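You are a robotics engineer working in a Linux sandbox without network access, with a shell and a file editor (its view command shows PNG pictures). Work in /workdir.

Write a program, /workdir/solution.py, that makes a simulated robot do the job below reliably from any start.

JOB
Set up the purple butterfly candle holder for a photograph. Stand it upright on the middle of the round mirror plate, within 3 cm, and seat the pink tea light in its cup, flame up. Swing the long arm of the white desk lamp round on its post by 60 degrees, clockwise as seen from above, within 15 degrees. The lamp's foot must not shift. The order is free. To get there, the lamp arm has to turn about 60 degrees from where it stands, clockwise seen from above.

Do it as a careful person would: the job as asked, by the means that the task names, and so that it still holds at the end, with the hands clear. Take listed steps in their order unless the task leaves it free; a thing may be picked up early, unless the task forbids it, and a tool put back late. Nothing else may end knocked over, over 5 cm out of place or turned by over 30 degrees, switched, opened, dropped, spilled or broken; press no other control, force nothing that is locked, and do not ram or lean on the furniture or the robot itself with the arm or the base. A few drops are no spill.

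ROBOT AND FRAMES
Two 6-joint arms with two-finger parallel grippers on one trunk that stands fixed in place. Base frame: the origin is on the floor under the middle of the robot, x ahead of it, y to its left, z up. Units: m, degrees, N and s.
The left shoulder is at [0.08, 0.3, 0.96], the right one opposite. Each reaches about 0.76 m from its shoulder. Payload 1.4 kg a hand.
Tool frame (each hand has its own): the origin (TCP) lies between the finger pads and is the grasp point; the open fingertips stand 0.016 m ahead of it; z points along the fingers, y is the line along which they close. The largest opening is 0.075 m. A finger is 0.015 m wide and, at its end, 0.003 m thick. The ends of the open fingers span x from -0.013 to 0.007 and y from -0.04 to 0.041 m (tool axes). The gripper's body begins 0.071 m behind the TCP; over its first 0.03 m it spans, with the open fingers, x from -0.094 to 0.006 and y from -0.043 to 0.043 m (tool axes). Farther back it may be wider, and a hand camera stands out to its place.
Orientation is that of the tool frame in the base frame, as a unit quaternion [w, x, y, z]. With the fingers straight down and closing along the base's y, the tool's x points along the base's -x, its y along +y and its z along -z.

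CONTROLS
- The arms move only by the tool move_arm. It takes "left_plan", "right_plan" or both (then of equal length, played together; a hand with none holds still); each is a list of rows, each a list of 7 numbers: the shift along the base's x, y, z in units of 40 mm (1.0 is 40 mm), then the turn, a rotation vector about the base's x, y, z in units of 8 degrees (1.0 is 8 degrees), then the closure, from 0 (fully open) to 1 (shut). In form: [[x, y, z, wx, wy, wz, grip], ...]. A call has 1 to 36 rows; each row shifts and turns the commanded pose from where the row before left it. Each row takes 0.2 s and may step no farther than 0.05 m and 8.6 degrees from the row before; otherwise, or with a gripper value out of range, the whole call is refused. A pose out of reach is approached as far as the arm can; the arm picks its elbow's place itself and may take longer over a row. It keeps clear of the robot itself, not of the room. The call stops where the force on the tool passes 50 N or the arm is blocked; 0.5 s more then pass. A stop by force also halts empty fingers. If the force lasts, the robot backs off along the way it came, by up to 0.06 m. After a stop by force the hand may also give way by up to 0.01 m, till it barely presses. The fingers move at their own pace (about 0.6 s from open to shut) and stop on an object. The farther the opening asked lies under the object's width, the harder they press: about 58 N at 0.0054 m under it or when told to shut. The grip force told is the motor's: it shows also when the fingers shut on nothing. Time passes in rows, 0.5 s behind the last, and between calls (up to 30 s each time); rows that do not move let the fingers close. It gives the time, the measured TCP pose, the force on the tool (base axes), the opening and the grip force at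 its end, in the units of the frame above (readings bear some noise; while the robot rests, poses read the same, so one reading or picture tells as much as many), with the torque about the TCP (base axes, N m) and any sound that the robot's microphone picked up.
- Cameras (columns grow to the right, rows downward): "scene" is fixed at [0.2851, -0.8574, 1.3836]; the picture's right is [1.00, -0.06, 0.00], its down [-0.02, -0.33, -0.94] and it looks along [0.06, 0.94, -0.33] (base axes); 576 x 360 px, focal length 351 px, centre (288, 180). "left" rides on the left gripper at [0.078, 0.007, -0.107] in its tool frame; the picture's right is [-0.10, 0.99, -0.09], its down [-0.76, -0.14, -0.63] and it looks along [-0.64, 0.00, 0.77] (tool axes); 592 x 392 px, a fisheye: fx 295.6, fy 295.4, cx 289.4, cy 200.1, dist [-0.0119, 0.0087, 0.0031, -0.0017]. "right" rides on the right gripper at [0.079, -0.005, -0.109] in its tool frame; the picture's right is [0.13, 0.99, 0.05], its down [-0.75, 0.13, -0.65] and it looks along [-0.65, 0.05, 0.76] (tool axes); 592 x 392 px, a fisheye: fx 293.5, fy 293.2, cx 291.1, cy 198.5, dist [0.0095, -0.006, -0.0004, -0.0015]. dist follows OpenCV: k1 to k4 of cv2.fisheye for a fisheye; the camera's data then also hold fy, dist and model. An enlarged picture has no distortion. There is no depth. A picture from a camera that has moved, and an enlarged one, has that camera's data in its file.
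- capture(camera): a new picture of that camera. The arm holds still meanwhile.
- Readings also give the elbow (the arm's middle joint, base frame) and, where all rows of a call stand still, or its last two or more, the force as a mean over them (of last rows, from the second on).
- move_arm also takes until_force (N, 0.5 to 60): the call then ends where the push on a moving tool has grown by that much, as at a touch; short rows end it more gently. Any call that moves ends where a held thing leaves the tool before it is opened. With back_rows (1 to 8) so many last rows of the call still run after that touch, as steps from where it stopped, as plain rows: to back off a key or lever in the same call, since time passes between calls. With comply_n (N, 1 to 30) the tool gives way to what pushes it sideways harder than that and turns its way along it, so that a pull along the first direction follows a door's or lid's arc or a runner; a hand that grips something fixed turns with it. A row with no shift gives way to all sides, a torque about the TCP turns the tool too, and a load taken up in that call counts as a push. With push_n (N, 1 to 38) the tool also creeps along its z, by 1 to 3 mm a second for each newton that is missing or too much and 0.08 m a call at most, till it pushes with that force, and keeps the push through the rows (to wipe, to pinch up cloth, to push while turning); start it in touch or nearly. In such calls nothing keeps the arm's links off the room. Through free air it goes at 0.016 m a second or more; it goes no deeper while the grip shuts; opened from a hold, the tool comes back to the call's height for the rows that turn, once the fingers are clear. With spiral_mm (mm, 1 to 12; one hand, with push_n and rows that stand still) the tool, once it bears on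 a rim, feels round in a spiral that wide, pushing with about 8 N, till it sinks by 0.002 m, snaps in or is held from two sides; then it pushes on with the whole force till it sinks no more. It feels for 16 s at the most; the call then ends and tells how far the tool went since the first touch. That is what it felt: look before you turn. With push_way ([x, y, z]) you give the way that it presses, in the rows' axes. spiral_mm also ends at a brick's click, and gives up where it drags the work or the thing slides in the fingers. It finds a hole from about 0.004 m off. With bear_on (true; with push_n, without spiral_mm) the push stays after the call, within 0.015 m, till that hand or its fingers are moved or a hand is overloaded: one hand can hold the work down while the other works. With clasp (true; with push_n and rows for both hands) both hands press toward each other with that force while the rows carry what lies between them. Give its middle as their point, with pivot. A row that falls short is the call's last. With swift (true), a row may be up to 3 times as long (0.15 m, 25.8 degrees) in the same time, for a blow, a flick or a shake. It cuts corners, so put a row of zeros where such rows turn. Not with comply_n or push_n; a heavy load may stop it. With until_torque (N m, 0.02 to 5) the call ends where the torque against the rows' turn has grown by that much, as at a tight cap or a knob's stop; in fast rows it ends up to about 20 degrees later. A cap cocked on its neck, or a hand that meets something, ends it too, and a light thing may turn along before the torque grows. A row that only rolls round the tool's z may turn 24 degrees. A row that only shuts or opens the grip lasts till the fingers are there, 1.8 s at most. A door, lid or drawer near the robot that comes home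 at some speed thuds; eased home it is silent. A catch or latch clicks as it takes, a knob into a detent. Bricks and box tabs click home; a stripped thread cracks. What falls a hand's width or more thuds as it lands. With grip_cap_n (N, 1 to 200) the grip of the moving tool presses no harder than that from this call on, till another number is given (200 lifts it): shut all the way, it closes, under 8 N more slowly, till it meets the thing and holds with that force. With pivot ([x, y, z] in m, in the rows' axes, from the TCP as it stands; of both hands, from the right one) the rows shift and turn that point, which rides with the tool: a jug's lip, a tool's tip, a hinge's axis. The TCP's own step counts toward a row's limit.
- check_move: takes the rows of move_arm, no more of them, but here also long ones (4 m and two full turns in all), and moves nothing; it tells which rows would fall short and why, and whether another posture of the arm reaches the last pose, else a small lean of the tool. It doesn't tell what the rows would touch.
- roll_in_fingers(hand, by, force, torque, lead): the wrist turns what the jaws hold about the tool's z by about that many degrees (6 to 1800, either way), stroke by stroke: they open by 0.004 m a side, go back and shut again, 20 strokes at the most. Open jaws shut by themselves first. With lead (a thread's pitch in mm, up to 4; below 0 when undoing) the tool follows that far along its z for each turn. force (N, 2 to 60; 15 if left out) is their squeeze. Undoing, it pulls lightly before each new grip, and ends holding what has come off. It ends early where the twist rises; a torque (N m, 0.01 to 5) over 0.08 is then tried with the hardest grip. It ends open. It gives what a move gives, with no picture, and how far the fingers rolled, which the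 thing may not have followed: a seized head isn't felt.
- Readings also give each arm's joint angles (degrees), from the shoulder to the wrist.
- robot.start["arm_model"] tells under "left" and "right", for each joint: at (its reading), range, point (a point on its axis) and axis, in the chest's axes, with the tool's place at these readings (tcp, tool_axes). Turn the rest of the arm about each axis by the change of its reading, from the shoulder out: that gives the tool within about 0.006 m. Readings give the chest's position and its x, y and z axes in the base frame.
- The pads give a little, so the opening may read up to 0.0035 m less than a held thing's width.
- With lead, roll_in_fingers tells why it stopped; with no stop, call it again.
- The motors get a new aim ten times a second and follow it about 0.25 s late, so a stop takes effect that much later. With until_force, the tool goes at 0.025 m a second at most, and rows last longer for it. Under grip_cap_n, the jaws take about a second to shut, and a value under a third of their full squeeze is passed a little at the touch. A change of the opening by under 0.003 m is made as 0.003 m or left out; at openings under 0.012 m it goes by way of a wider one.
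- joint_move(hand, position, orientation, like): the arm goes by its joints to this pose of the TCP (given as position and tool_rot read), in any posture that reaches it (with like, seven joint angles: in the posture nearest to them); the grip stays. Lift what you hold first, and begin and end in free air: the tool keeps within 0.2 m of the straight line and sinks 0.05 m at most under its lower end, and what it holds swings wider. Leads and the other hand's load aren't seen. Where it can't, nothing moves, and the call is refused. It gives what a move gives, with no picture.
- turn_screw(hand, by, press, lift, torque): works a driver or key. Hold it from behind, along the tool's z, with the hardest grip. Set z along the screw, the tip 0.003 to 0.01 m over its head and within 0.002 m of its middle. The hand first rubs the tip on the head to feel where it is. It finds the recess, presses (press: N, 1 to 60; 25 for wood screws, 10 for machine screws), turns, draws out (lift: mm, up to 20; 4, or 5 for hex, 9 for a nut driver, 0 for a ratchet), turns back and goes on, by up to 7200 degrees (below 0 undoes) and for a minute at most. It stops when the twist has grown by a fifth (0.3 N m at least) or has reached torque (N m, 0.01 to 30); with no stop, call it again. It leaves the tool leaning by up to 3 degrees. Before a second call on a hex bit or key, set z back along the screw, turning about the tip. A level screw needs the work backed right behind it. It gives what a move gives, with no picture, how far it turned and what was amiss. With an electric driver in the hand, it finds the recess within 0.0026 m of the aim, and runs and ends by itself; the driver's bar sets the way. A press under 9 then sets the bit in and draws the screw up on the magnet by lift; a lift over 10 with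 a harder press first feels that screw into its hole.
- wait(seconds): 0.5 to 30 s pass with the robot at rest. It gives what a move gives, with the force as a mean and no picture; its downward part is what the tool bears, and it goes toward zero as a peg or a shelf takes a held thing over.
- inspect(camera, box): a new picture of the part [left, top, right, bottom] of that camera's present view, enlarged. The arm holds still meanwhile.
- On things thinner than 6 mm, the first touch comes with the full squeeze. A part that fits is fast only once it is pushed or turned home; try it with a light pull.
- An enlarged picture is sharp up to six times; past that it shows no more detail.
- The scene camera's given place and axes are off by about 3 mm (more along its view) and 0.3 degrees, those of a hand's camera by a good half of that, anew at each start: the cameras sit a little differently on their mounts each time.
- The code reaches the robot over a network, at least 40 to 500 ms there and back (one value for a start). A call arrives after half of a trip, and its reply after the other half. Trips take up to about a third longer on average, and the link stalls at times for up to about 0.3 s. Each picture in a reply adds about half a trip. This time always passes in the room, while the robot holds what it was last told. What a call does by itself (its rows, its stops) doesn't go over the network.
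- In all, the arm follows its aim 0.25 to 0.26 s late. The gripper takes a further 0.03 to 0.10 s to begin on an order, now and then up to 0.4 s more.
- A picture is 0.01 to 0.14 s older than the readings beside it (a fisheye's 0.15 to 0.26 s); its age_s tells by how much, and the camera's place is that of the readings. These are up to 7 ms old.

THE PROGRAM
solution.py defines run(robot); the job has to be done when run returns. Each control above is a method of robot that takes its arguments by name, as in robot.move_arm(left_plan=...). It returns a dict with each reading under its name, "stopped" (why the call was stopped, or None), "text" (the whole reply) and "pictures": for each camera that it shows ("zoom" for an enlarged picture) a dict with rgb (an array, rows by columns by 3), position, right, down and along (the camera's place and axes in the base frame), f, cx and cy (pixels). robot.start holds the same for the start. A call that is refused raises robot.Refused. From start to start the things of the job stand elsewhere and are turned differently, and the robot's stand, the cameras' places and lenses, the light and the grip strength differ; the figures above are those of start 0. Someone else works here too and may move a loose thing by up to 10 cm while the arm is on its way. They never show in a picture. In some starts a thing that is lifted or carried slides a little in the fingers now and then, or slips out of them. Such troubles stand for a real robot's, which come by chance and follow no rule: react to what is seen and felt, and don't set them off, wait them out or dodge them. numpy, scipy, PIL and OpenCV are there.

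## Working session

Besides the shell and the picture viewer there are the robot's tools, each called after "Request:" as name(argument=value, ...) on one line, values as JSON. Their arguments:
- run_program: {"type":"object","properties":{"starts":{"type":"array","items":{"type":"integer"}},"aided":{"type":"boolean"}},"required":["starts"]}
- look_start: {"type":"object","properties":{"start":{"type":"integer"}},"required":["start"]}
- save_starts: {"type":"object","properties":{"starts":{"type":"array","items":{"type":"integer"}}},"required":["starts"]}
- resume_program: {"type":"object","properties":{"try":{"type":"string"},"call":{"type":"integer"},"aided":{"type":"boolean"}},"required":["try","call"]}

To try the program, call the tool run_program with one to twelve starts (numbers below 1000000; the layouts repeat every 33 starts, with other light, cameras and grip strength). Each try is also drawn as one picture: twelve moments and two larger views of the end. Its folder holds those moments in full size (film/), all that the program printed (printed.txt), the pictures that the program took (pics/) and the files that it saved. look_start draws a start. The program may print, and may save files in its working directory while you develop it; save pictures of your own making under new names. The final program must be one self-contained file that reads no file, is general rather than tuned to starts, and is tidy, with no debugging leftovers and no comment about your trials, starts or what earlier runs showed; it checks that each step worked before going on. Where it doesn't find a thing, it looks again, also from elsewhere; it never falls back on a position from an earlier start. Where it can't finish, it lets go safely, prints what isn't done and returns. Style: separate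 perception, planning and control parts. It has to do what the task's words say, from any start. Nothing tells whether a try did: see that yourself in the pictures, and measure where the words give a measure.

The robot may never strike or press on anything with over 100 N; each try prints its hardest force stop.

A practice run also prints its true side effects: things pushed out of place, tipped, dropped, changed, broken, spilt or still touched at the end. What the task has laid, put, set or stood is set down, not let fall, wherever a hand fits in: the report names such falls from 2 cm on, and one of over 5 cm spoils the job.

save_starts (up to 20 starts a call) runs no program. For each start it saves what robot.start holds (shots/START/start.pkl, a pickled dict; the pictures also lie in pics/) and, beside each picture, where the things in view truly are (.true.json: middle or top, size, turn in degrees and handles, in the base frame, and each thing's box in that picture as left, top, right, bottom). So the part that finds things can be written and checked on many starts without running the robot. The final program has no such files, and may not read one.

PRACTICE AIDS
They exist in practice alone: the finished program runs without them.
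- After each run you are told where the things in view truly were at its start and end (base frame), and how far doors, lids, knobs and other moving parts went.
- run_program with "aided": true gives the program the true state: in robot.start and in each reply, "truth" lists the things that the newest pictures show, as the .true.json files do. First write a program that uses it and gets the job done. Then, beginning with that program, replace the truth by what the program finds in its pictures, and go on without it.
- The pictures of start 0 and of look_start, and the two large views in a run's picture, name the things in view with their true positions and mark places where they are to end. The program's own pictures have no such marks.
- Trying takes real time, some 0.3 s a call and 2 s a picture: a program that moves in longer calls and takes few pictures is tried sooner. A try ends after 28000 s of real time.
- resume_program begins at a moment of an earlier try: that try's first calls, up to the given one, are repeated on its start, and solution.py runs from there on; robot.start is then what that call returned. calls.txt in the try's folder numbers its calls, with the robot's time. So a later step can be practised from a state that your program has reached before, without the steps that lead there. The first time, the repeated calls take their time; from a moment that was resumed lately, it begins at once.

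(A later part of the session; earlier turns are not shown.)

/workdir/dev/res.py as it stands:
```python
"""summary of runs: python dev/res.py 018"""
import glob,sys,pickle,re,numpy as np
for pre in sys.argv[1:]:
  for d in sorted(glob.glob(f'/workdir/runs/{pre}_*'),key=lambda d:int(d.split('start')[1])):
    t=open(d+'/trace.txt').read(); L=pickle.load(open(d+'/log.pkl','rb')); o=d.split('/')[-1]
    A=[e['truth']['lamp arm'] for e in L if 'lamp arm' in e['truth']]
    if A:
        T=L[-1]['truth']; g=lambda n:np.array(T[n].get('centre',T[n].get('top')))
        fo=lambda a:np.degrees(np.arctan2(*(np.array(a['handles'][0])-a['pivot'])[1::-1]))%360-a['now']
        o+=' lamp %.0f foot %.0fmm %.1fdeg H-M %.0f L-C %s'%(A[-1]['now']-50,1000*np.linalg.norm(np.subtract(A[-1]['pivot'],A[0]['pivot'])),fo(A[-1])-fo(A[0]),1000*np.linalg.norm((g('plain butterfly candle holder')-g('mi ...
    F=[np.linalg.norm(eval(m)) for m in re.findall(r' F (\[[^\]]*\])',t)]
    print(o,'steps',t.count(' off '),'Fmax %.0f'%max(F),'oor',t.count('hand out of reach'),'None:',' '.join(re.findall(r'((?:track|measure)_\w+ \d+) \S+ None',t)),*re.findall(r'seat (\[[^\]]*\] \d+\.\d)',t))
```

Request:
run_program(starts=[2,30,1,21,13,14,16,19,23,25], aided=true)

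```text
start 2: the program ran to its end; ended at 332 s after 168 calls; force stops 0; side effects: none; picture: runs/022_start2/film.png
truly, at the start (base frame, m): plain butterfly candle holder middle [0.356, -0.243, 0.815], turned -99.0 degrees; mirror candle plate top [0.388, 0.13, 0.764], turned 161.0 degrees; pink battery tea light middle [0.437, 0.251, 0.78], turned -93.0 degrees; plain holder cup top [0.364, -0.245, 0.765], turned -91.0 degrees; lamp arm middle [0.749, -0.121, 1.173], turned to 50.0 degrees (shut -60.0, open 60.0); mirror candle plate middle [0.388, 0.13, 0.763], turned 161.0 degrees; hot glue stick middle [0.577, 0.316, 0.766], turned 116.0 degrees; hot glue stick middle [0.612, 0.146, 0.874], turned 19.0 degrees; glue gun switch middle [0.631, 0.153, 0.894], slid to 0.0 (shut 0.0, open 0.007); hot glue stick middle [0.65, 0.312, 0.766], turned 82.0 degrees; cordless glue gun middle [0.667, 0.165, 0.827], turned 19.0 degrees; glue gun trigger middle [0.649, 0.159, 0.839], slid to -0.0 (shut 0.0, open 0.008); silicone glue mat middle [0.652, 0.198, 0.762], turned -79.0 degrees; hot glue stick middle [0.495, 0.008, 0.767], turned -136.0 degrees; hot glue stick middle [0.508, -0.011, 0.767], turned -136.0 degrees; hot glue stick middle [0.501, -0.001, 0.767], turned -136.0 degrees
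truly, at the end (base frame, m): plain butterfly candle holder middle [0.388, 0.134, 0.818], turned -120.0 degrees; mirror candle plate top [0.388, 0.13, 0.764], turned 161.0 degrees; pink battery tea light middle [0.395, 0.129, 0.787], turned -123.0 degrees; plain holder cup top [0.395, 0.13, 0.768], turned -112.0 degrees; lamp arm middle [0.751, 0.103, 1.173], turned to -10.1 degrees (shut -60.0, open 60.0); mirror candle plate middle [0.388, 0.13, 0.763], turned 161.0 degrees; hot glue stick middle [0.577, 0.316, 0.766], turned 116.0 degrees; hot glue stick middle [0.612, 0.146, 0.874], turned 19.0 degrees; glue gun switch middle [0.631, 0.153, 0.894], slid to 0.0 (shut 0.0, open 0.007)
truly, parts that move: lamp arm turns from -60 (shut) to 60 (open) degrees: 50 at the start, -10.1 to 50 on the way, -10.1 at the end; glue gun switch slides from 0 (shut) to 7 (open) mm: 0 at the start, 0 to 0 on the way, 0 at the end; glue gun trigger slides from 0 (shut) to 8 (open) mm: -0 at the start, -0 to -0 on the way, -0 at the end
All done.

start 30: the program ran to its end; ended at 253 s after 163 calls; force stops 0; side effects: none; picture: runs/022_start30/film.png
truly, at the start (base frame, m): plain butterfly candle holder middle [0.41, -0.247, 0.823], turned -79.0 degrees; mirror candle plate top [0.382, 0.08, 0.773], turned -91.0 degrees; pink battery tea light middle [0.317, 0.243, 0.788], turned -62.0 degrees; plain holder cup top [0.418, -0.246, 0.774], turned -71.0 degrees; lamp arm middle [0.712, -0.124, 1.181], turned to 50.0 degrees (shut -60.0, open 60.0); hot glue stick middle [0.511, 0.308, 0.774], turned 158.0 degrees; hot glue stick middle [0.569, 0.344, 0.773], turned 173.0 degrees; hot glue stick middle [0.547, 0.126, 0.882], turned -1.0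 degrees; glue gun switch middle [0.567, 0.126, 0.903], slid to 0.0 (shut 0.0, open 0.007); mirror candle plate middle [0.382, 0.08, 0.771], turned -91.0 degrees; cordless glue gun middle [0.605, 0.125, 0.835], turned -1.0 degrees; glue gun trigger middle [0.586, 0.126, 0.847], slid to -0.0 (shut 0.0, open 0.008); hot glue stick middle [0.487, -0.083, 0.775], turned -91.0 degrees; hot glue stick middle [0.498, -0.085, 0.775], turned -91.0 degrees; glue stick tray middle [0.499, -0.083, 0.778], turned -91.0 degrees; hot glue stick middle [0.51, -0.087, 0.775], turned -91.0 degrees
truly, at the end (base frame, m): plain butterfly candle holder middle [0.378, 0.084, 0.826], turned -14.0 degrees; mirror candle plate top [0.382, 0.08, 0.773], turned -91.0 degrees; pink battery tea light middle [0.38, 0.091, 0.795], turned 14.0 degrees; plain holder cup top [0.38, 0.092, 0.777], turned -6.0 degrees; lamp arm middle [0.716, 0.102, 1.181], turned to -10.6 degrees (shut -60.0, open 60.0); hot glue stick middle [0.511, 0.308, 0.774], turned 158.0 degrees; mirror candle plate middle [0.382, 0.08, 0.771], turned -91.0 degrees; hot glue stick middle [0.547, 0.126, 0.882], turned -1.0 degrees; hot glue stick middle [0.569, 0.344, 0.773], turned 173.0 degrees; glue gun switch middle [0.567, 0.126, 0.903], slid to 0.0 (shut 0.0, open 0.007); hot glue stick middle [0.487, -0.083, 0.775], turned -91.0 degrees; glue gun trigger middle [0.586, 0.126, 0.847], slid to -0.0 (shut 0.0, open 0.008); cordless glue gun middle [0.605, 0.125, 0.835], turned -1.0 degrees; hot glue stick middle [0.498, -0.085, 0.775], turned -91.0 degrees; glue stick tray middle [0.499, -0.083, 0.778], turned -91.0 degrees; hot glue stick middle [0.51, -0.087, 0.775], turned -91.0 degrees
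truly, parts that move: lamp arm turns from -60 (shut) to 60 (open) degrees: 50 at the start, -10.6 to 50 on the way, -10.6 at the end; glue gun switch slides from 0 (shut) to 7 (open) mm: 0 at the start, 0 to 0 on the way, 0 at the end; glue gun trigger slides from 0 (shut) to 8 (open) mm: -0 at the start, -0 to -0 on the way, -0 at the end
Setback: the right arm stopped: stopped in row 6 (right hand): the held thing left the tool; the commanded pose is now the measured one.
All done.

start 1: the program ran to its end; ended at 182 s after 109 calls; force stops 0; side effects: none; picture: runs/022_start1/film.png
truly, at the start (base frame, m): plain butterfly candle holder middle [0.374, -0.095, 0.818], turned -76.0 degrees; mirror candle plate top [0.334, 0.031, 0.767], turned -31.0 degrees; pink battery tea light middle [0.372, 0.256, 0.783], turned 102.0 degrees; plain holder cup top [0.382, -0.093, 0.768], turned -68.0 degrees; lamp arm middle [0.69, -0.082, 1.176], turned to 50.0 degrees (shut -60.0, open 60.0); hot glue stick middle [0.431, 0.352, 0.769], turned 118.0 degrees; hot glue stick middle [0.468, 0.165, 0.877], turned 5.0 degrees; glue gun switch middle [0.488, 0.166, 0.897], slid to 0.0 (shut 0.0, open 0.007); glue gun trigger middle [0.508, 0.168, 0.842], slid to -0.0 (shut 0.0, open 0.008); cordless glue gun middle [0.526, 0.169, 0.83], turned 5.0 degrees; hot glue stick middle [0.503, 0.405, 0.768], turned 120.0 degrees; silicone glue mat middle [0.52, 0.205, 0.765], turned -93.0 degrees; glue gun charger cord middle [0.638, -0.158, 0.773]; mirror candle plate middle [0.334, 0.031, 0.766], turned -31.0 degrees; hot glue stick middle [0.445, -0.02, 0.77], turned -73.0 degrees; hot glue stick middle [0.457, -0.019, 0.77], turned -73.0 degrees
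truly, at the end (base frame, m): plain butterfly candle holder middle [0.329, 0.031, 0.821], turned -91.0 degrees; mirror candle plate top [0.334, 0.031, 0.767], turned -31.0 degrees; pink battery tea light middle [0.336, 0.031, 0.79], turned 70.0 degrees; plain holder cup top [0.337, 0.031, 0.771], turned -83.0 degrees; lamp arm middle [0.663, 0.139, 1.176], turned to -9.5 degrees (shut -60.0, open 60.0); hot glue stick middle [0.431, 0.352, 0.769], turned 118.0 degrees; hot glue stick middle [0.468, 0.165, 0.877], turned 5.0 degrees; glue gun switch middle [0.488, 0.166, 0.897], slid to 0.0 (shut 0.0, open 0.007); glue gun trigger middle [0.508, 0.168, 0.842], slid to -0.0 (shut 0.0, open 0.008); hot glue stick middle [0.503, 0.405, 0.768], turned 120.0 degrees; cordless glue gun middle [0.526, 0.169, 0.83], turned 5.0 degrees; silicone glue mat middle [0.52, 0.205, 0.765], turned -93.0 degrees; mirror candle plate middle [0.334, 0.031, 0.766], turned -31.0 degrees; jewelled butterfly candle holder middle [0.545, 0.556, 0.783], turned 151.0 degrees
truly, parts that move: lamp arm turns from -60 (shut) to 60 (open) degrees: 50 at the start, -9.5 to 50 on the way, -9.5 at the end; glue gun switch slides from 0 (shut) to 7 (open) mm: 0 at the start, 0 to 0 on the way, 0 at the end; glue gun trigger slides from 0 (shut) to 8 (open) mm: -0 at the start, -0 to -0 on the way, -0 at the end
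All done.

start 21: the program ran to its end; ended at 193 s after 105 calls; force stops 0; side effects: none; picture: runs/022_start21/film.png
truly, at the start (base frame, m): plain butterfly candle holder middle [0.362, -0.256, 0.814], turned -104.0 degrees; mirror candle plate top [0.332, -0.015, 0.764], turned 116.0 degrees; pink battery tea light middle [0.375, 0.322, 0.779], turned 33.0 degrees; plain holder cup top [0.37, -0.257, 0.765], turned -96.0 degrees; lamp arm middle [0.718, -0.093, 1.173], turned to 50.0 degrees (shut -60.0, open 60.0); hot glue stick middle [0.493, 0.38, 0.764], turned -176.0 degrees; hot glue stick middle [0.533, 0.305, 0.766], turned 88.0 degrees; hot glue stick middle [0.515, 0.124, 0.874], turned 21.0 degrees; glue gun switch middle [0.534, 0.132, 0.894], slid to 0.0 (shut 0.0, open 0.007); glue gun trigger middle [0.552, 0.139, 0.839], slid to -0.0 (shut 0.0, open 0.008); cordless glue gun middle [0.569, 0.145, 0.826], turned 21.0 degrees; silicone glue mat middle [0.553, 0.178, 0.762], turned -76.0 degrees; hot glue stick middle [0.463, -0.067, 0.766], turned -76.0 degrees; hot glue stick middle [0.475, -0.066, 0.766], turned -76.0 degrees; glue stick tray middle [0.475, -0.064, 0.77], turned -76.0 degrees; hot glue stick middle [0.486, -0.065, 0.766], turned -76.0 degrees
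truly, at the end (base frame, m): plain butterfly candle holder middle [0.334, -0.007, 0.817], turned -73.0 degrees; mirror candle plate top [0.332, -0.015, 0.764], turned 116.0 degrees; pink battery tea light middle [0.341, -0.005, 0.786], turned 36.0 degrees; plain holder cup top [0.342, -0.004, 0.768], turned -65.0 degrees; lamp arm middle [0.685, 0.126, 1.173], turned to -9.4 degrees (shut -60.0, open 60.0); hot glue stick middle [0.493, 0.38, 0.764], turned -176.0 degrees; hot glue stick middle [0.515, 0.124, 0.874], turned 21.0 degrees; hot glue stick middle [0.533, 0.305, 0.766], turned 88.0 degrees; mirror candle plate middle [0.332, -0.015, 0.762], turned 116.0 degrees; hot glue stick middle [0.463, -0.067, 0.766], turned -76.0 degrees; glue gun trigger middle [0.552, 0.139, 0.839], slid to -0.0 (shut 0.0, open 0.008); cordless glue gun middle [0.569, 0.145, 0.826], turned 21.0 degrees; hot glue stick middle [0.475, -0.066, 0.766], turned -76.0 degrees; glue stick tray middle [0.475, -0.064, 0.77], turned -76.0 degrees; hot glue stick middle [0.486, -0.065, 0.766], turned -76.0 degrees; jewelled butterfly candle holder middle [0.541, 0.537, 0.779], turned 148.0 degrees
truly, parts that move: lamp arm turns from -60 (shut) to 60 (open) degrees: 50 at the start, -9.4 to 50 on the way, -9.4 at the end; glue gun switch slides from 0 (shut) to 7 (open) mm: 0 at the start, 0 to 0 on the way, 0 at the end; glue gun trigger slides from 0 (shut) to 8 (open) mm: -0 at the start, -0 to -0 on the way, -0 at the end
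All done.

start 13: the program ran to its end; ended at 223 s after 127 calls; force stops 0; side effects: none; picture: runs/022_start13/film.png
truly, at the start (base frame, m): plain butterfly candle holder middle [0.508, -0.21, 0.82], turned -65.0 degrees; mirror candle plate top [0.293, 0.062, 0.77], turned 78.0 degrees; pink battery tea light middle [0.317, 0.308, 0.785], turned 172.0 degrees; plain holder cup top [0.515, -0.206, 0.771], turned -57.0 degrees; lamp arm middle [0.749, -0.075, 1.178], turned to 50.0 degrees (shut -60.0, open 60.0); hot glue stick middle [0.475, 0.319, 0.771], turned 120.0 degrees; hot glue stick middle [0.532, 0.354, 0.771], turned 152.0 degrees; hot glue stick middle [0.617, 0.174, 0.879], turned 60.0 degrees; silicone glue mat middle [0.612, 0.24, 0.767], turned -37.0 degrees; glue gun switch middle [0.627, 0.192, 0.9], slid to 0.0 (shut 0.0, open 0.007); glue gun trigger middle [0.637, 0.209, 0.844], slid to -0.0 (shut 0.0, open 0.008); cordless glue gun middle [0.646, 0.225, 0.832], turned 60.0 degrees; mirror candle plate middle [0.293, 0.062, 0.768], turned 78.0 degrees; hot glue stick middle [0.489, -0.031, 0.772], turned -60.0 degrees; hot glue stick middle [0.5, -0.027, 0.772], turned -60.0 degrees; glue stick tray middle [0.5, -0.025, 0.776], turned -60.0 degrees
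truly, at the end (base frame, m): plain butterfly candle holder middle [0.286, 0.052, 0.823], turned -106.0 degrees; mirror candle plate top [0.293, 0.062, 0.77], turned 78.0 degrees; pink battery tea light middle [0.293, 0.051, 0.792], turned 157.0 degrees; plain holder cup top [0.294, 0.05, 0.774], turned -98.0 degrees; lamp arm middle [0.709, 0.142, 1.178], turned to -9.1 degrees (shut -60.0, open 60.0); hot glue stick middle [0.475, 0.319, 0.771], turned 120.0 degrees; mirror candle plate middle [0.293, 0.062, 0.768], turned 78.0 degrees; hot glue stick middle [0.532, 0.354, 0.771], turned 152.0 degrees; three-stone rhinestone strip middle [0.481, 0.589, 0.768], turned -137.0 degrees; glue gun switch middle [0.627, 0.192, 0.9], slid to 0.0 (shut 0.0, open 0.007); hot glue stick middle [0.617, 0.174, 0.879], turned 60.0 degrees; glue gun trigger middle [0.637, 0.209, 0.844], slid to -0.0 (shut 0.0, open 0.008); four-stone rhinestone strip middle [0.511, 0.6, 0.768], turned 112.0 degrees; cordless glue gun middle [0.646, 0.225, 0.832], turned 60.0 degrees; silicone glue mat middle [0.612, 0.24, 0.767], turned -37.0 degrees; jewelled butterfly candle holder middle [0.561, 0.55, 0.785], turned 157.0 degrees
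truly, parts that move: lamp arm turns from -60 (shut) to 60 (open) degrees: 50 at the start, -9.1 to 50 on the way, -9.1 at the end; glue gun switch slides from 0 (shut) to 7 (open) mm: 0 at the start, 0 to 0 on the way, 0 at the end; glue gun trigger slides from 0 (shut) to 8 (open) mm: -0 at the start, -0 to -0 on the way, -0 at the end; spray paint button slides from 0 (shut) to 2 (open) mm: -0 at the start, -0 to -0 on the way, -0 at the end
All done.

start 14: the program ran to its end; ended at 188 s after 109 calls; force stops 0; side effects: none; picture: runs/022_start14/film.png
truly, at the start (base frame, m): plain butterfly candle holder middle [0.318, -0.276, 0.821], turned -106.0 degrees; mirror candle plate top [0.303, 0.002, 0.771], turned 158.0 degrees; pink battery tea light middle [0.303, 0.174, 0.786], turned 29.0 degrees; plain holder cup top [0.326, -0.279, 0.772], turned -98.0 degrees; lamp arm middle [0.737, -0.189, 1.179], turned to 50.0 degrees (shut -60.0, open 60.0); hot glue stick middle [0.584, 0.277, 0.772], turned 85.0 degrees; hot glue stick middle [0.508, -0.134, 0.773], turned -76.0 degrees; hot glue stick middle [0.52, -0.133, 0.773], turned -76.0 degrees; glue stick tray middle [0.521, -0.131, 0.777], turned -76.0 degrees; hot glue stick middle [0.533, -0.132, 0.773], turned -76.0 degrees; hot glue stick middle [0.54, 0.076, 0.88], turned -4.0 degrees; glue gun switch middle [0.56, 0.074, 0.9], slid to 0.0 (shut 0.0, open 0.007); hot glue stick middle [0.649, 0.229, 0.772], turned 71.0 degrees; cordless glue gun middle [0.598, 0.071, 0.833], turned -4.0 degrees; glue gun trigger middle [0.58, 0.073, 0.845], slid to -0.0 (shut 0.0, open 0.008); silicone glue mat middle [0.597, 0.108, 0.768], turned -102.0 degrees
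truly, at the end (base frame, m): plain butterfly candle holder middle [0.299, 0.002, 0.824], turned -106.0 degrees; mirror candle plate top [0.303, 0.002, 0.771], turned 158.0 degrees; pink battery tea light middle [0.306, -0.001, 0.793], turned 11.0 degrees; plain holder cup top [0.307, -0.001, 0.775], turned -98.0 degrees; lamp arm middle [0.744, 0.034, 1.179], turned to -9.9 degrees (shut -60.0, open 60.0); mirror candle plate middle [0.303, 0.002, 0.769], turned 158.0 degrees; hot glue stick middle [0.54, 0.076, 0.88], turned -4.0 degrees; hot glue stick middle [0.584, 0.277, 0.772], turned 85.0 degrees; hot glue stick middle [0.508, -0.134, 0.773], turned -76.0 degrees; hot glue stick middle [0.52, -0.133, 0.773], turned -76.0 degrees; glue stick tray middle [0.521, -0.131, 0.777], turned -76.0 degrees; hot glue stick middle [0.533, -0.132, 0.773], turned -76.0 degrees
truly, parts that move: lamp arm turns from -60 (shut) to 60 (open) degrees: 50 at the start, -9.9 to 50 on the way, -9.9 at the end; glue gun switch slides from 0 (shut) to 7 (open) mm: 0 at the start, 0 to 0 on the way, 0 at the end; glue gun trigger slides from 0 (shut) to 8 (open) mm: -0 at the start, -0 to -0 on the way, -0 at the end; spray paint button slides from 0 (shut) to 2 (open) mm: -0 at the start, -0 to -0 on the way, -0 at the end
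All done.

start 16: the program ran to its end; ended at 193 s after 116 calls; force stops 0; side effects: none; picture: runs/022_start16/film.png
truly, at the start (base frame, m): plain butterfly candle holder middle [0.221, -0.1, 0.815], turned -79.0 degrees; mirror candle plate top [0.26, 0.036, 0.764], turned -111.0 degrees; pink battery tea light middle [0.306, 0.248, 0.78], turned -79.0 degrees; plain holder cup top [0.229, -0.099, 0.765], turned -71.0 degrees; lamp arm middle [0.691, -0.104, 1.173], turned to 50.0 degrees (shut -60.0, open 60.0); hot glue stick middle [0.442, 0.337, 0.765], turned 156.0 degrees; hot glue stick middle [0.479, 0.372, 0.765], turned 136.0 degrees; hot glue stick middle [0.475, 0.127, 0.874], turned 21.0 degrees; glue gun switch middle [0.494, 0.134, 0.894], slid to 0.0 (shut 0.0, open 0.007); glue gun trigger middle [0.512, 0.141, 0.839], slid to -0.0 (shut 0.0, open 0.008); cordless glue gun middle [0.529, 0.147, 0.827], turned 21.0 degrees; silicone glue mat middle [0.513, 0.18, 0.762], turned -77.0 degrees; hot glue stick middle [0.447, -0.104, 0.767], turned -96.0 degrees; hot glue stick middle [0.435, -0.1, 0.767], turned -96.0 degrees; hot glue stick middle [0.424, -0.097, 0.767], turned -96.0 degrees; glue stick tray middle [0.437, -0.099, 0.771], turned -96.0 degrees
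truly, at the end (base frame, m): plain butterfly candle holder middle [0.259, 0.027, 0.818], turned -30.0 degrees; mirror candle plate top [0.26, 0.036, 0.764], turned -111.0 degrees; pink battery tea light middle [0.263, 0.035, 0.787], turned -29.0 degrees; plain holder cup top [0.263, 0.034, 0.768], turned -22.0 degrees; lamp arm middle [0.665, 0.116, 1.173], turned to -9.1 degrees (shut -60.0, open 60.0); hot glue stick middle [0.442, 0.337, 0.765], turned 156.0 degrees; hot glue stick middle [0.475, 0.127, 0.874], turned 21.0 degrees; hot glue stick middle [0.479, 0.372, 0.765], turned 136.0 degrees; glue gun switch middle [0.494, 0.134, 0.894], slid to 0.0 (shut 0.0, open 0.007); glue gun trigger middle [0.512, 0.141, 0.839], slid to -0.0 (shut 0.0, open 0.008); cordless glue gun middle [0.529, 0.147, 0.827], turned 21.0 degrees; mirror candle plate middle [0.26, 0.036, 0.763], turned -111.0 degrees; silicone glue mat middle [0.513, 0.18, 0.762], turned -77.0 degrees; hot glue stick middle [0.424, -0.097, 0.767], turned -96.0 degrees; hot glue stick middle [0.435, -0.1, 0.767], turned -96.0 degrees; glue stick tray middle [0.437, -0.099, 0.771], turned -96.0 degrees
truly, parts that move: lamp arm turns from -60 (shut) to 60 (open) degrees: 50 at the start, -9.1 to 50 on the way, -9.1 at the end; glue gun switch slides from 0 (shut) to 7 (open) mm: 0 at the start, 0 to 0 on the way, 0 at the end; glue gun trigger slides from 0 (shut) to 8 (open) mm: -0 at the start, -0 to -0 on the way, -0 at the end; spray paint button slides from 0 (shut) to 2 (open) mm: -0 at the start, -0 to -0 on the way, -0 at the end
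All done.

start 19: the program ran to its end; ended at 189 s after 119 calls; force stops 0; side effects: none; picture: runs/022_start19/film.png
truly, at the start (base frame, m): plain butterfly candle holder middle [0.442, -0.253, 0.821], turned -105.0 degrees; mirror candle plate top [0.323, -0.03, 0.77], turned 118.0 degrees; pink battery tea light middle [0.305, 0.183, 0.786], turned 146.0 degrees; plain holder cup top [0.45, -0.255, 0.771], turned -97.0 degrees; lamp arm middle [0.724, -0.119, 1.179], turned to 50.0 degrees (shut -60.0, open 60.0); hot glue stick middle [0.501, 0.353, 0.771], turned 87.0 degrees; hot glue stick middle [0.479, 0.13, 0.88], turned 8.0 degrees; glue gun switch middle [0.499, 0.133, 0.9], slid to 0.0 (shut 0.0, open 0.007); glue gun trigger middle [0.518, 0.135, 0.845], slid to -0.0 (shut 0.0, open 0.008); cordless glue gun middle [0.536, 0.138, 0.833], turned 8.0 degrees; hot glue stick middle [0.564, 0.356, 0.771], turned 112.0 degrees; silicone glue mat middle [0.528, 0.173, 0.768], turned -90.0 degrees; hot glue stick middle [0.476, -0.085, 0.773], turned -57.0 degrees; hot glue stick middle [0.487, -0.08, 0.773], turned -57.0 degrees; glue stick tray middle [0.487, -0.077, 0.776], turned -57.0 degrees; hot glue stick middle [0.499, -0.075, 0.773], turned -57.0 degrees
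truly, at the end (base frame, m): plain butterfly candle holder middle [0.319, -0.031, 0.824], turned -58.0 degrees; mirror candle plate top [0.323, -0.03, 0.77], turned 118.0 degrees; pink battery tea light middle [0.326, -0.027, 0.793], turned 139.0 degrees; plain holder cup top [0.326, -0.027, 0.774], turned -50.0 degrees; lamp arm middle [0.708, 0.104, 1.179], turned to -9.8 degrees (shut -60.0, open 60.0); hot glue stick middle [0.479, 0.13, 0.88], turned 8.0 degrees; hot glue stick middle [0.501, 0.353, 0.771], turned 87.0 degrees; glue gun trigger middle [0.518, 0.135, 0.845], slid to -0.0 (shut 0.0, open 0.008); cordless glue gun middle [0.536, 0.138, 0.833], turned 8.0 degrees; mirror candle plate middle [0.323, -0.03, 0.769], turned 118.0 degrees; hot glue stick middle [0.564, 0.356, 0.771], turned 112.0 degrees; silicone glue mat middle [0.528, 0.173, 0.768], turned -90.0 degrees; hot glue stick middle [0.476, -0.085, 0.773], turned -57.0 degrees; hot glue stick middle [0.487, -0.08, 0.773], turned -57.0 degrees; glue stick tray middle [0.487, -0.077, 0.776], turned -57.0 degrees; hot glue stick middle [0.499, -0.075, 0.773], turned -57.0 degrees
truly, parts that move: lamp arm turns from -60 (shut) to 60 (open) degrees: 50 at the start, -9.8 to 50 on the way, -9.8 at the end; glue gun switch slides from 0 (shut) to 7 (open) mm: 0 at the start, 0 to 0 on the way, 0 at the end; glue gun trigger slides from 0 (shut) to 8 (open) mm: -0 at the start, -0 to -0 on the way, -0 at the end
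All done.

start 23: the program ran to its end; ended at 179 s after 114 calls; force stops 0; side effects: none; picture: runs/022_start23/film.png
truly, at the start (base frame, m): plain butterfly candle holder middle [0.252, -0.103, 0.824], turned -77.0 degrees; mirror candle plate top [0.289, 0.067, 0.773], turned -138.0 degrees; pink battery tea light middle [0.299, 0.282, 0.788], turned -142.0 degrees; plain holder cup top [0.26, -0.101, 0.774], turned -69.0 degrees; lamp arm middle [0.707, -0.086, 1.182], turned to 50.0 degrees (shut -60.0, open 60.0); hot glue stick middle [0.434, 0.299, 0.774], turned 115.0 degrees; hot glue stick middle [0.49, 0.36, 0.773], turned 142.0 degrees; hot glue stick middle [0.503, 0.124, 0.883], turned 12.0 degrees; glue gun switch middle [0.523, 0.128, 0.903], slid to 0.0 (shut 0.0, open 0.007); cordless glue gun middle [0.56, 0.136, 0.835], turned 12.0 degrees; glue gun trigger middle [0.542, 0.132, 0.848], slid to -0.0 (shut 0.0, open 0.008); silicone glue mat middle [0.549, 0.171, 0.771], turned -85.0 degrees; hot glue stick middle [0.466, -0.097, 0.776], turned -99.0 degrees; hot glue stick middle [0.454, -0.093, 0.776], turned -99.0 degrees; hot glue stick middle [0.479, -0.101, 0.776], turned -99.0 degrees; glue stick tray middle [0.468, -0.095, 0.78], turned -99.0 degrees
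truly, at the end (base frame, m): plain butterfly candle holder middle [0.28, 0.071, 0.827], turned -28.0 degrees; mirror candle plate top [0.289, 0.067, 0.773], turned -138.0 degrees; pink battery tea light middle [0.284, 0.078, 0.795], turned -80.0 degrees; plain holder cup top [0.284, 0.078, 0.777], turned -20.0 degrees; lamp arm middle [0.671, 0.134, 1.182], turned to -9.7 degrees (shut -60.0, open 60.0); hot glue stick middle [0.434, 0.299, 0.774], turned 115.0 degrees; hot glue stick middle [0.49, 0.36, 0.773], turned 142.0 degrees; mirror candle plate middle [0.289, 0.067, 0.771], turned -138.0 degrees; hot glue stick middle [0.503, 0.124, 0.883], turned 12.0 degrees; glue gun switch middle [0.523, 0.128, 0.903], slid to 0.0 (shut 0.0, open 0.007); glue gun trigger middle [0.542, 0.132, 0.848], slid to -0.0 (shut 0.0, open 0.008); cordless glue gun middle [0.56, 0.136, 0.835], turned 12.0 degrees; hot glue stick middle [0.454, -0.093, 0.776], turned -99.0 degrees; hot glue stick middle [0.466, -0.097, 0.776], turned -99.0 degrees; glue stick tray middle [0.468, -0.095, 0.78], turned -99.0 degrees; hot glue stick middle [0.479, -0.101, 0.776], turned -99.0 degrees
truly, parts that move: lamp arm turns from -60 (shut) to 60 (open) degrees: 50 at the start, -9.7 to 50 on the way, -9.7 at the end; glue gun switch slides from 0 (shut) to 7 (open) mm: 0 at the start, 0 to 0 on the way, 0 at the end; glue gun trigger slides from 0 (shut) to 8 (open) mm: -0 at the start, -0 to -0 on the way, -0 at the end
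All done.

start 25: the program ran to its end; ended at 238 s after 161 calls; force stops 0; side effects: none; picture: runs/022_start25/film.png
truly, at the start (base frame, m): plain butterfly candle holder middle [0.247, -0.254, 0.813], turned -96.0 degrees; mirror candle plate top [0.327, -0.057, 0.763], turned 176.0 degrees; pink battery tea light middle [0.22, 0.028, 0.778], turned -12.0 degrees; plain holder cup top [0.255, -0.255, 0.764], turned -88.0 degrees; lamp arm middle [0.656, -0.157, 1.171], turned to 50.0 degrees (shut -60.0, open 60.0); hot glue stick middle [0.458, 0.299, 0.763], turned 131.0 degrees; hot glue stick middle [0.469, 0.332, 0.763], turned 136.0 degrees; hot glue stick middle [0.529, 0.117, 0.872], turned -1.0 degrees; glue gun charger cord middle [0.592, -0.234, 0.768]; glue gun switch middle [0.549, 0.117, 0.892], slid to 0.0 (shut 0.0, open 0.007); hot glue stick middle [0.424, -0.091, 0.765], turned -104.0 degrees; hot glue stick middle [0.413, -0.086, 0.765], turned -104.0 degrees; glue stick tray middle [0.414, -0.084, 0.769], turned -104.0 degrees; hot glue stick middle [0.402, -0.081, 0.765], turned -104.0 degrees; glue gun charger middle [0.529, -0.119, 0.77], turned -85.0 degrees; cordless glue gun middle [0.587, 0.116, 0.825], turned -1.0 degrees
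truly, at the end (base frame, m): plain butterfly candle holder middle [0.317, -0.069, 0.816], turned -13.0 degrees; mirror candle plate top [0.319, -0.07, 0.763], turned 177.0 degrees; pink battery tea light middle [0.319, -0.06, 0.785], turned 40.0 degrees; plain holder cup top [0.319, -0.061, 0.767], turned -5.0 degrees; lamp arm middle [0.645, 0.065, 1.171], turned to -9.4 degrees (shut -60.0, open 60.0); hot glue stick middle [0.458, 0.299, 0.763], turned 131.0 degrees; hot glue stick middle [0.469, 0.332, 0.763], turned 136.0 degrees; mirror candle plate middle [0.319, -0.07, 0.761], turned 177.0 degrees; hot glue stick middle [0.529, 0.117, 0.872], turned -1.0 degrees; hot glue stick middle [0.402, -0.081, 0.765], turned -104.0 degrees; hot glue stick middle [0.413, -0.086, 0.765], turned -104.0 degrees; glue stick tray middle [0.414, -0.084, 0.769], turned -104.0 degrees; hot glue stick middle [0.424, -0.091, 0.765], turned -104.0 degrees; jewelled butterfly candle holder middle [0.558, 0.492, 0.778], turned 150.0 degrees; glue gun trigger middle [0.568, 0.117, 0.837], slid to -0.0 (shut 0.0, open 0.008); cordless glue gun middle [0.587, 0.116, 0.825], turned -1.0 degrees
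truly, parts that move: lamp arm turns from -60 (shut) to 60 (open) degrees: 50 at the start, -9.4 to 50 on the way, -9.4 at the end; glue gun switch slides from 0 (shut) to 7 (open) mm: 0 at the start, 0 to 0 on the way, 0 at the end; glue gun trigger slides from 0 (shut) to 8 (open) mm: -0 at the start, -0 to -0 on the way, -0 at the end
All done.
```

```bash
cd /workdir; python dev/res.py 022
```

```text
022_start1 lamp -60 foot 0mm 0.2deg H-M 5 L-C [-1.  0. 19.] steps 9 Fmax 9 oor 0 None: 
022_start2 lamp -60 foot 0mm -0.0deg H-M 4 L-C [ 0. -1. 19.] steps 9 Fmax 9 oor 0 None: 
022_start13 lamp -59 foot 0mm -0.2deg H-M 12 L-C [-1.  1. 18.] steps 16 Fmax 9 oor 0 None: 
022_start14 lamp -60 foot 0mm -0.1deg H-M 4 L-C [-1.  0. 18.] steps 9 Fmax 12 oor 0 None: 
022_start16 lamp -59 foot 0mm -0.1deg H-M 9 L-C [ 0.  1. 19.] steps 12 Fmax 7 oor 0 None: 
022_start19 lamp -60 foot 0mm 0.1deg H-M 4 L-C [ 0.  0. 19.] steps 15 Fmax 8 oor 0 None: 
022_start21 lamp -59 foot 0mm -0.0deg H-M 8 L-C [-1. -1. 18.] steps 6 Fmax 12 oor 0 None: track_mirror 18
022_start23 lamp -60 foot 0mm 0.1deg H-M 10 L-C [ 0.  0. 18.] steps 11 Fmax 8 oor 0 None: 
022_start25 lamp -59 foot 0mm 0.2deg H-M 2 L-C [ 0.  1. 18.] steps 32 Fmax 8 oor 0 None: 
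022_start30 lamp -61 foot 0mm 0.0deg H-M 6 L-C [ 0. -1. 18.] steps 8 Fmax 12 oor 0 None: 
```

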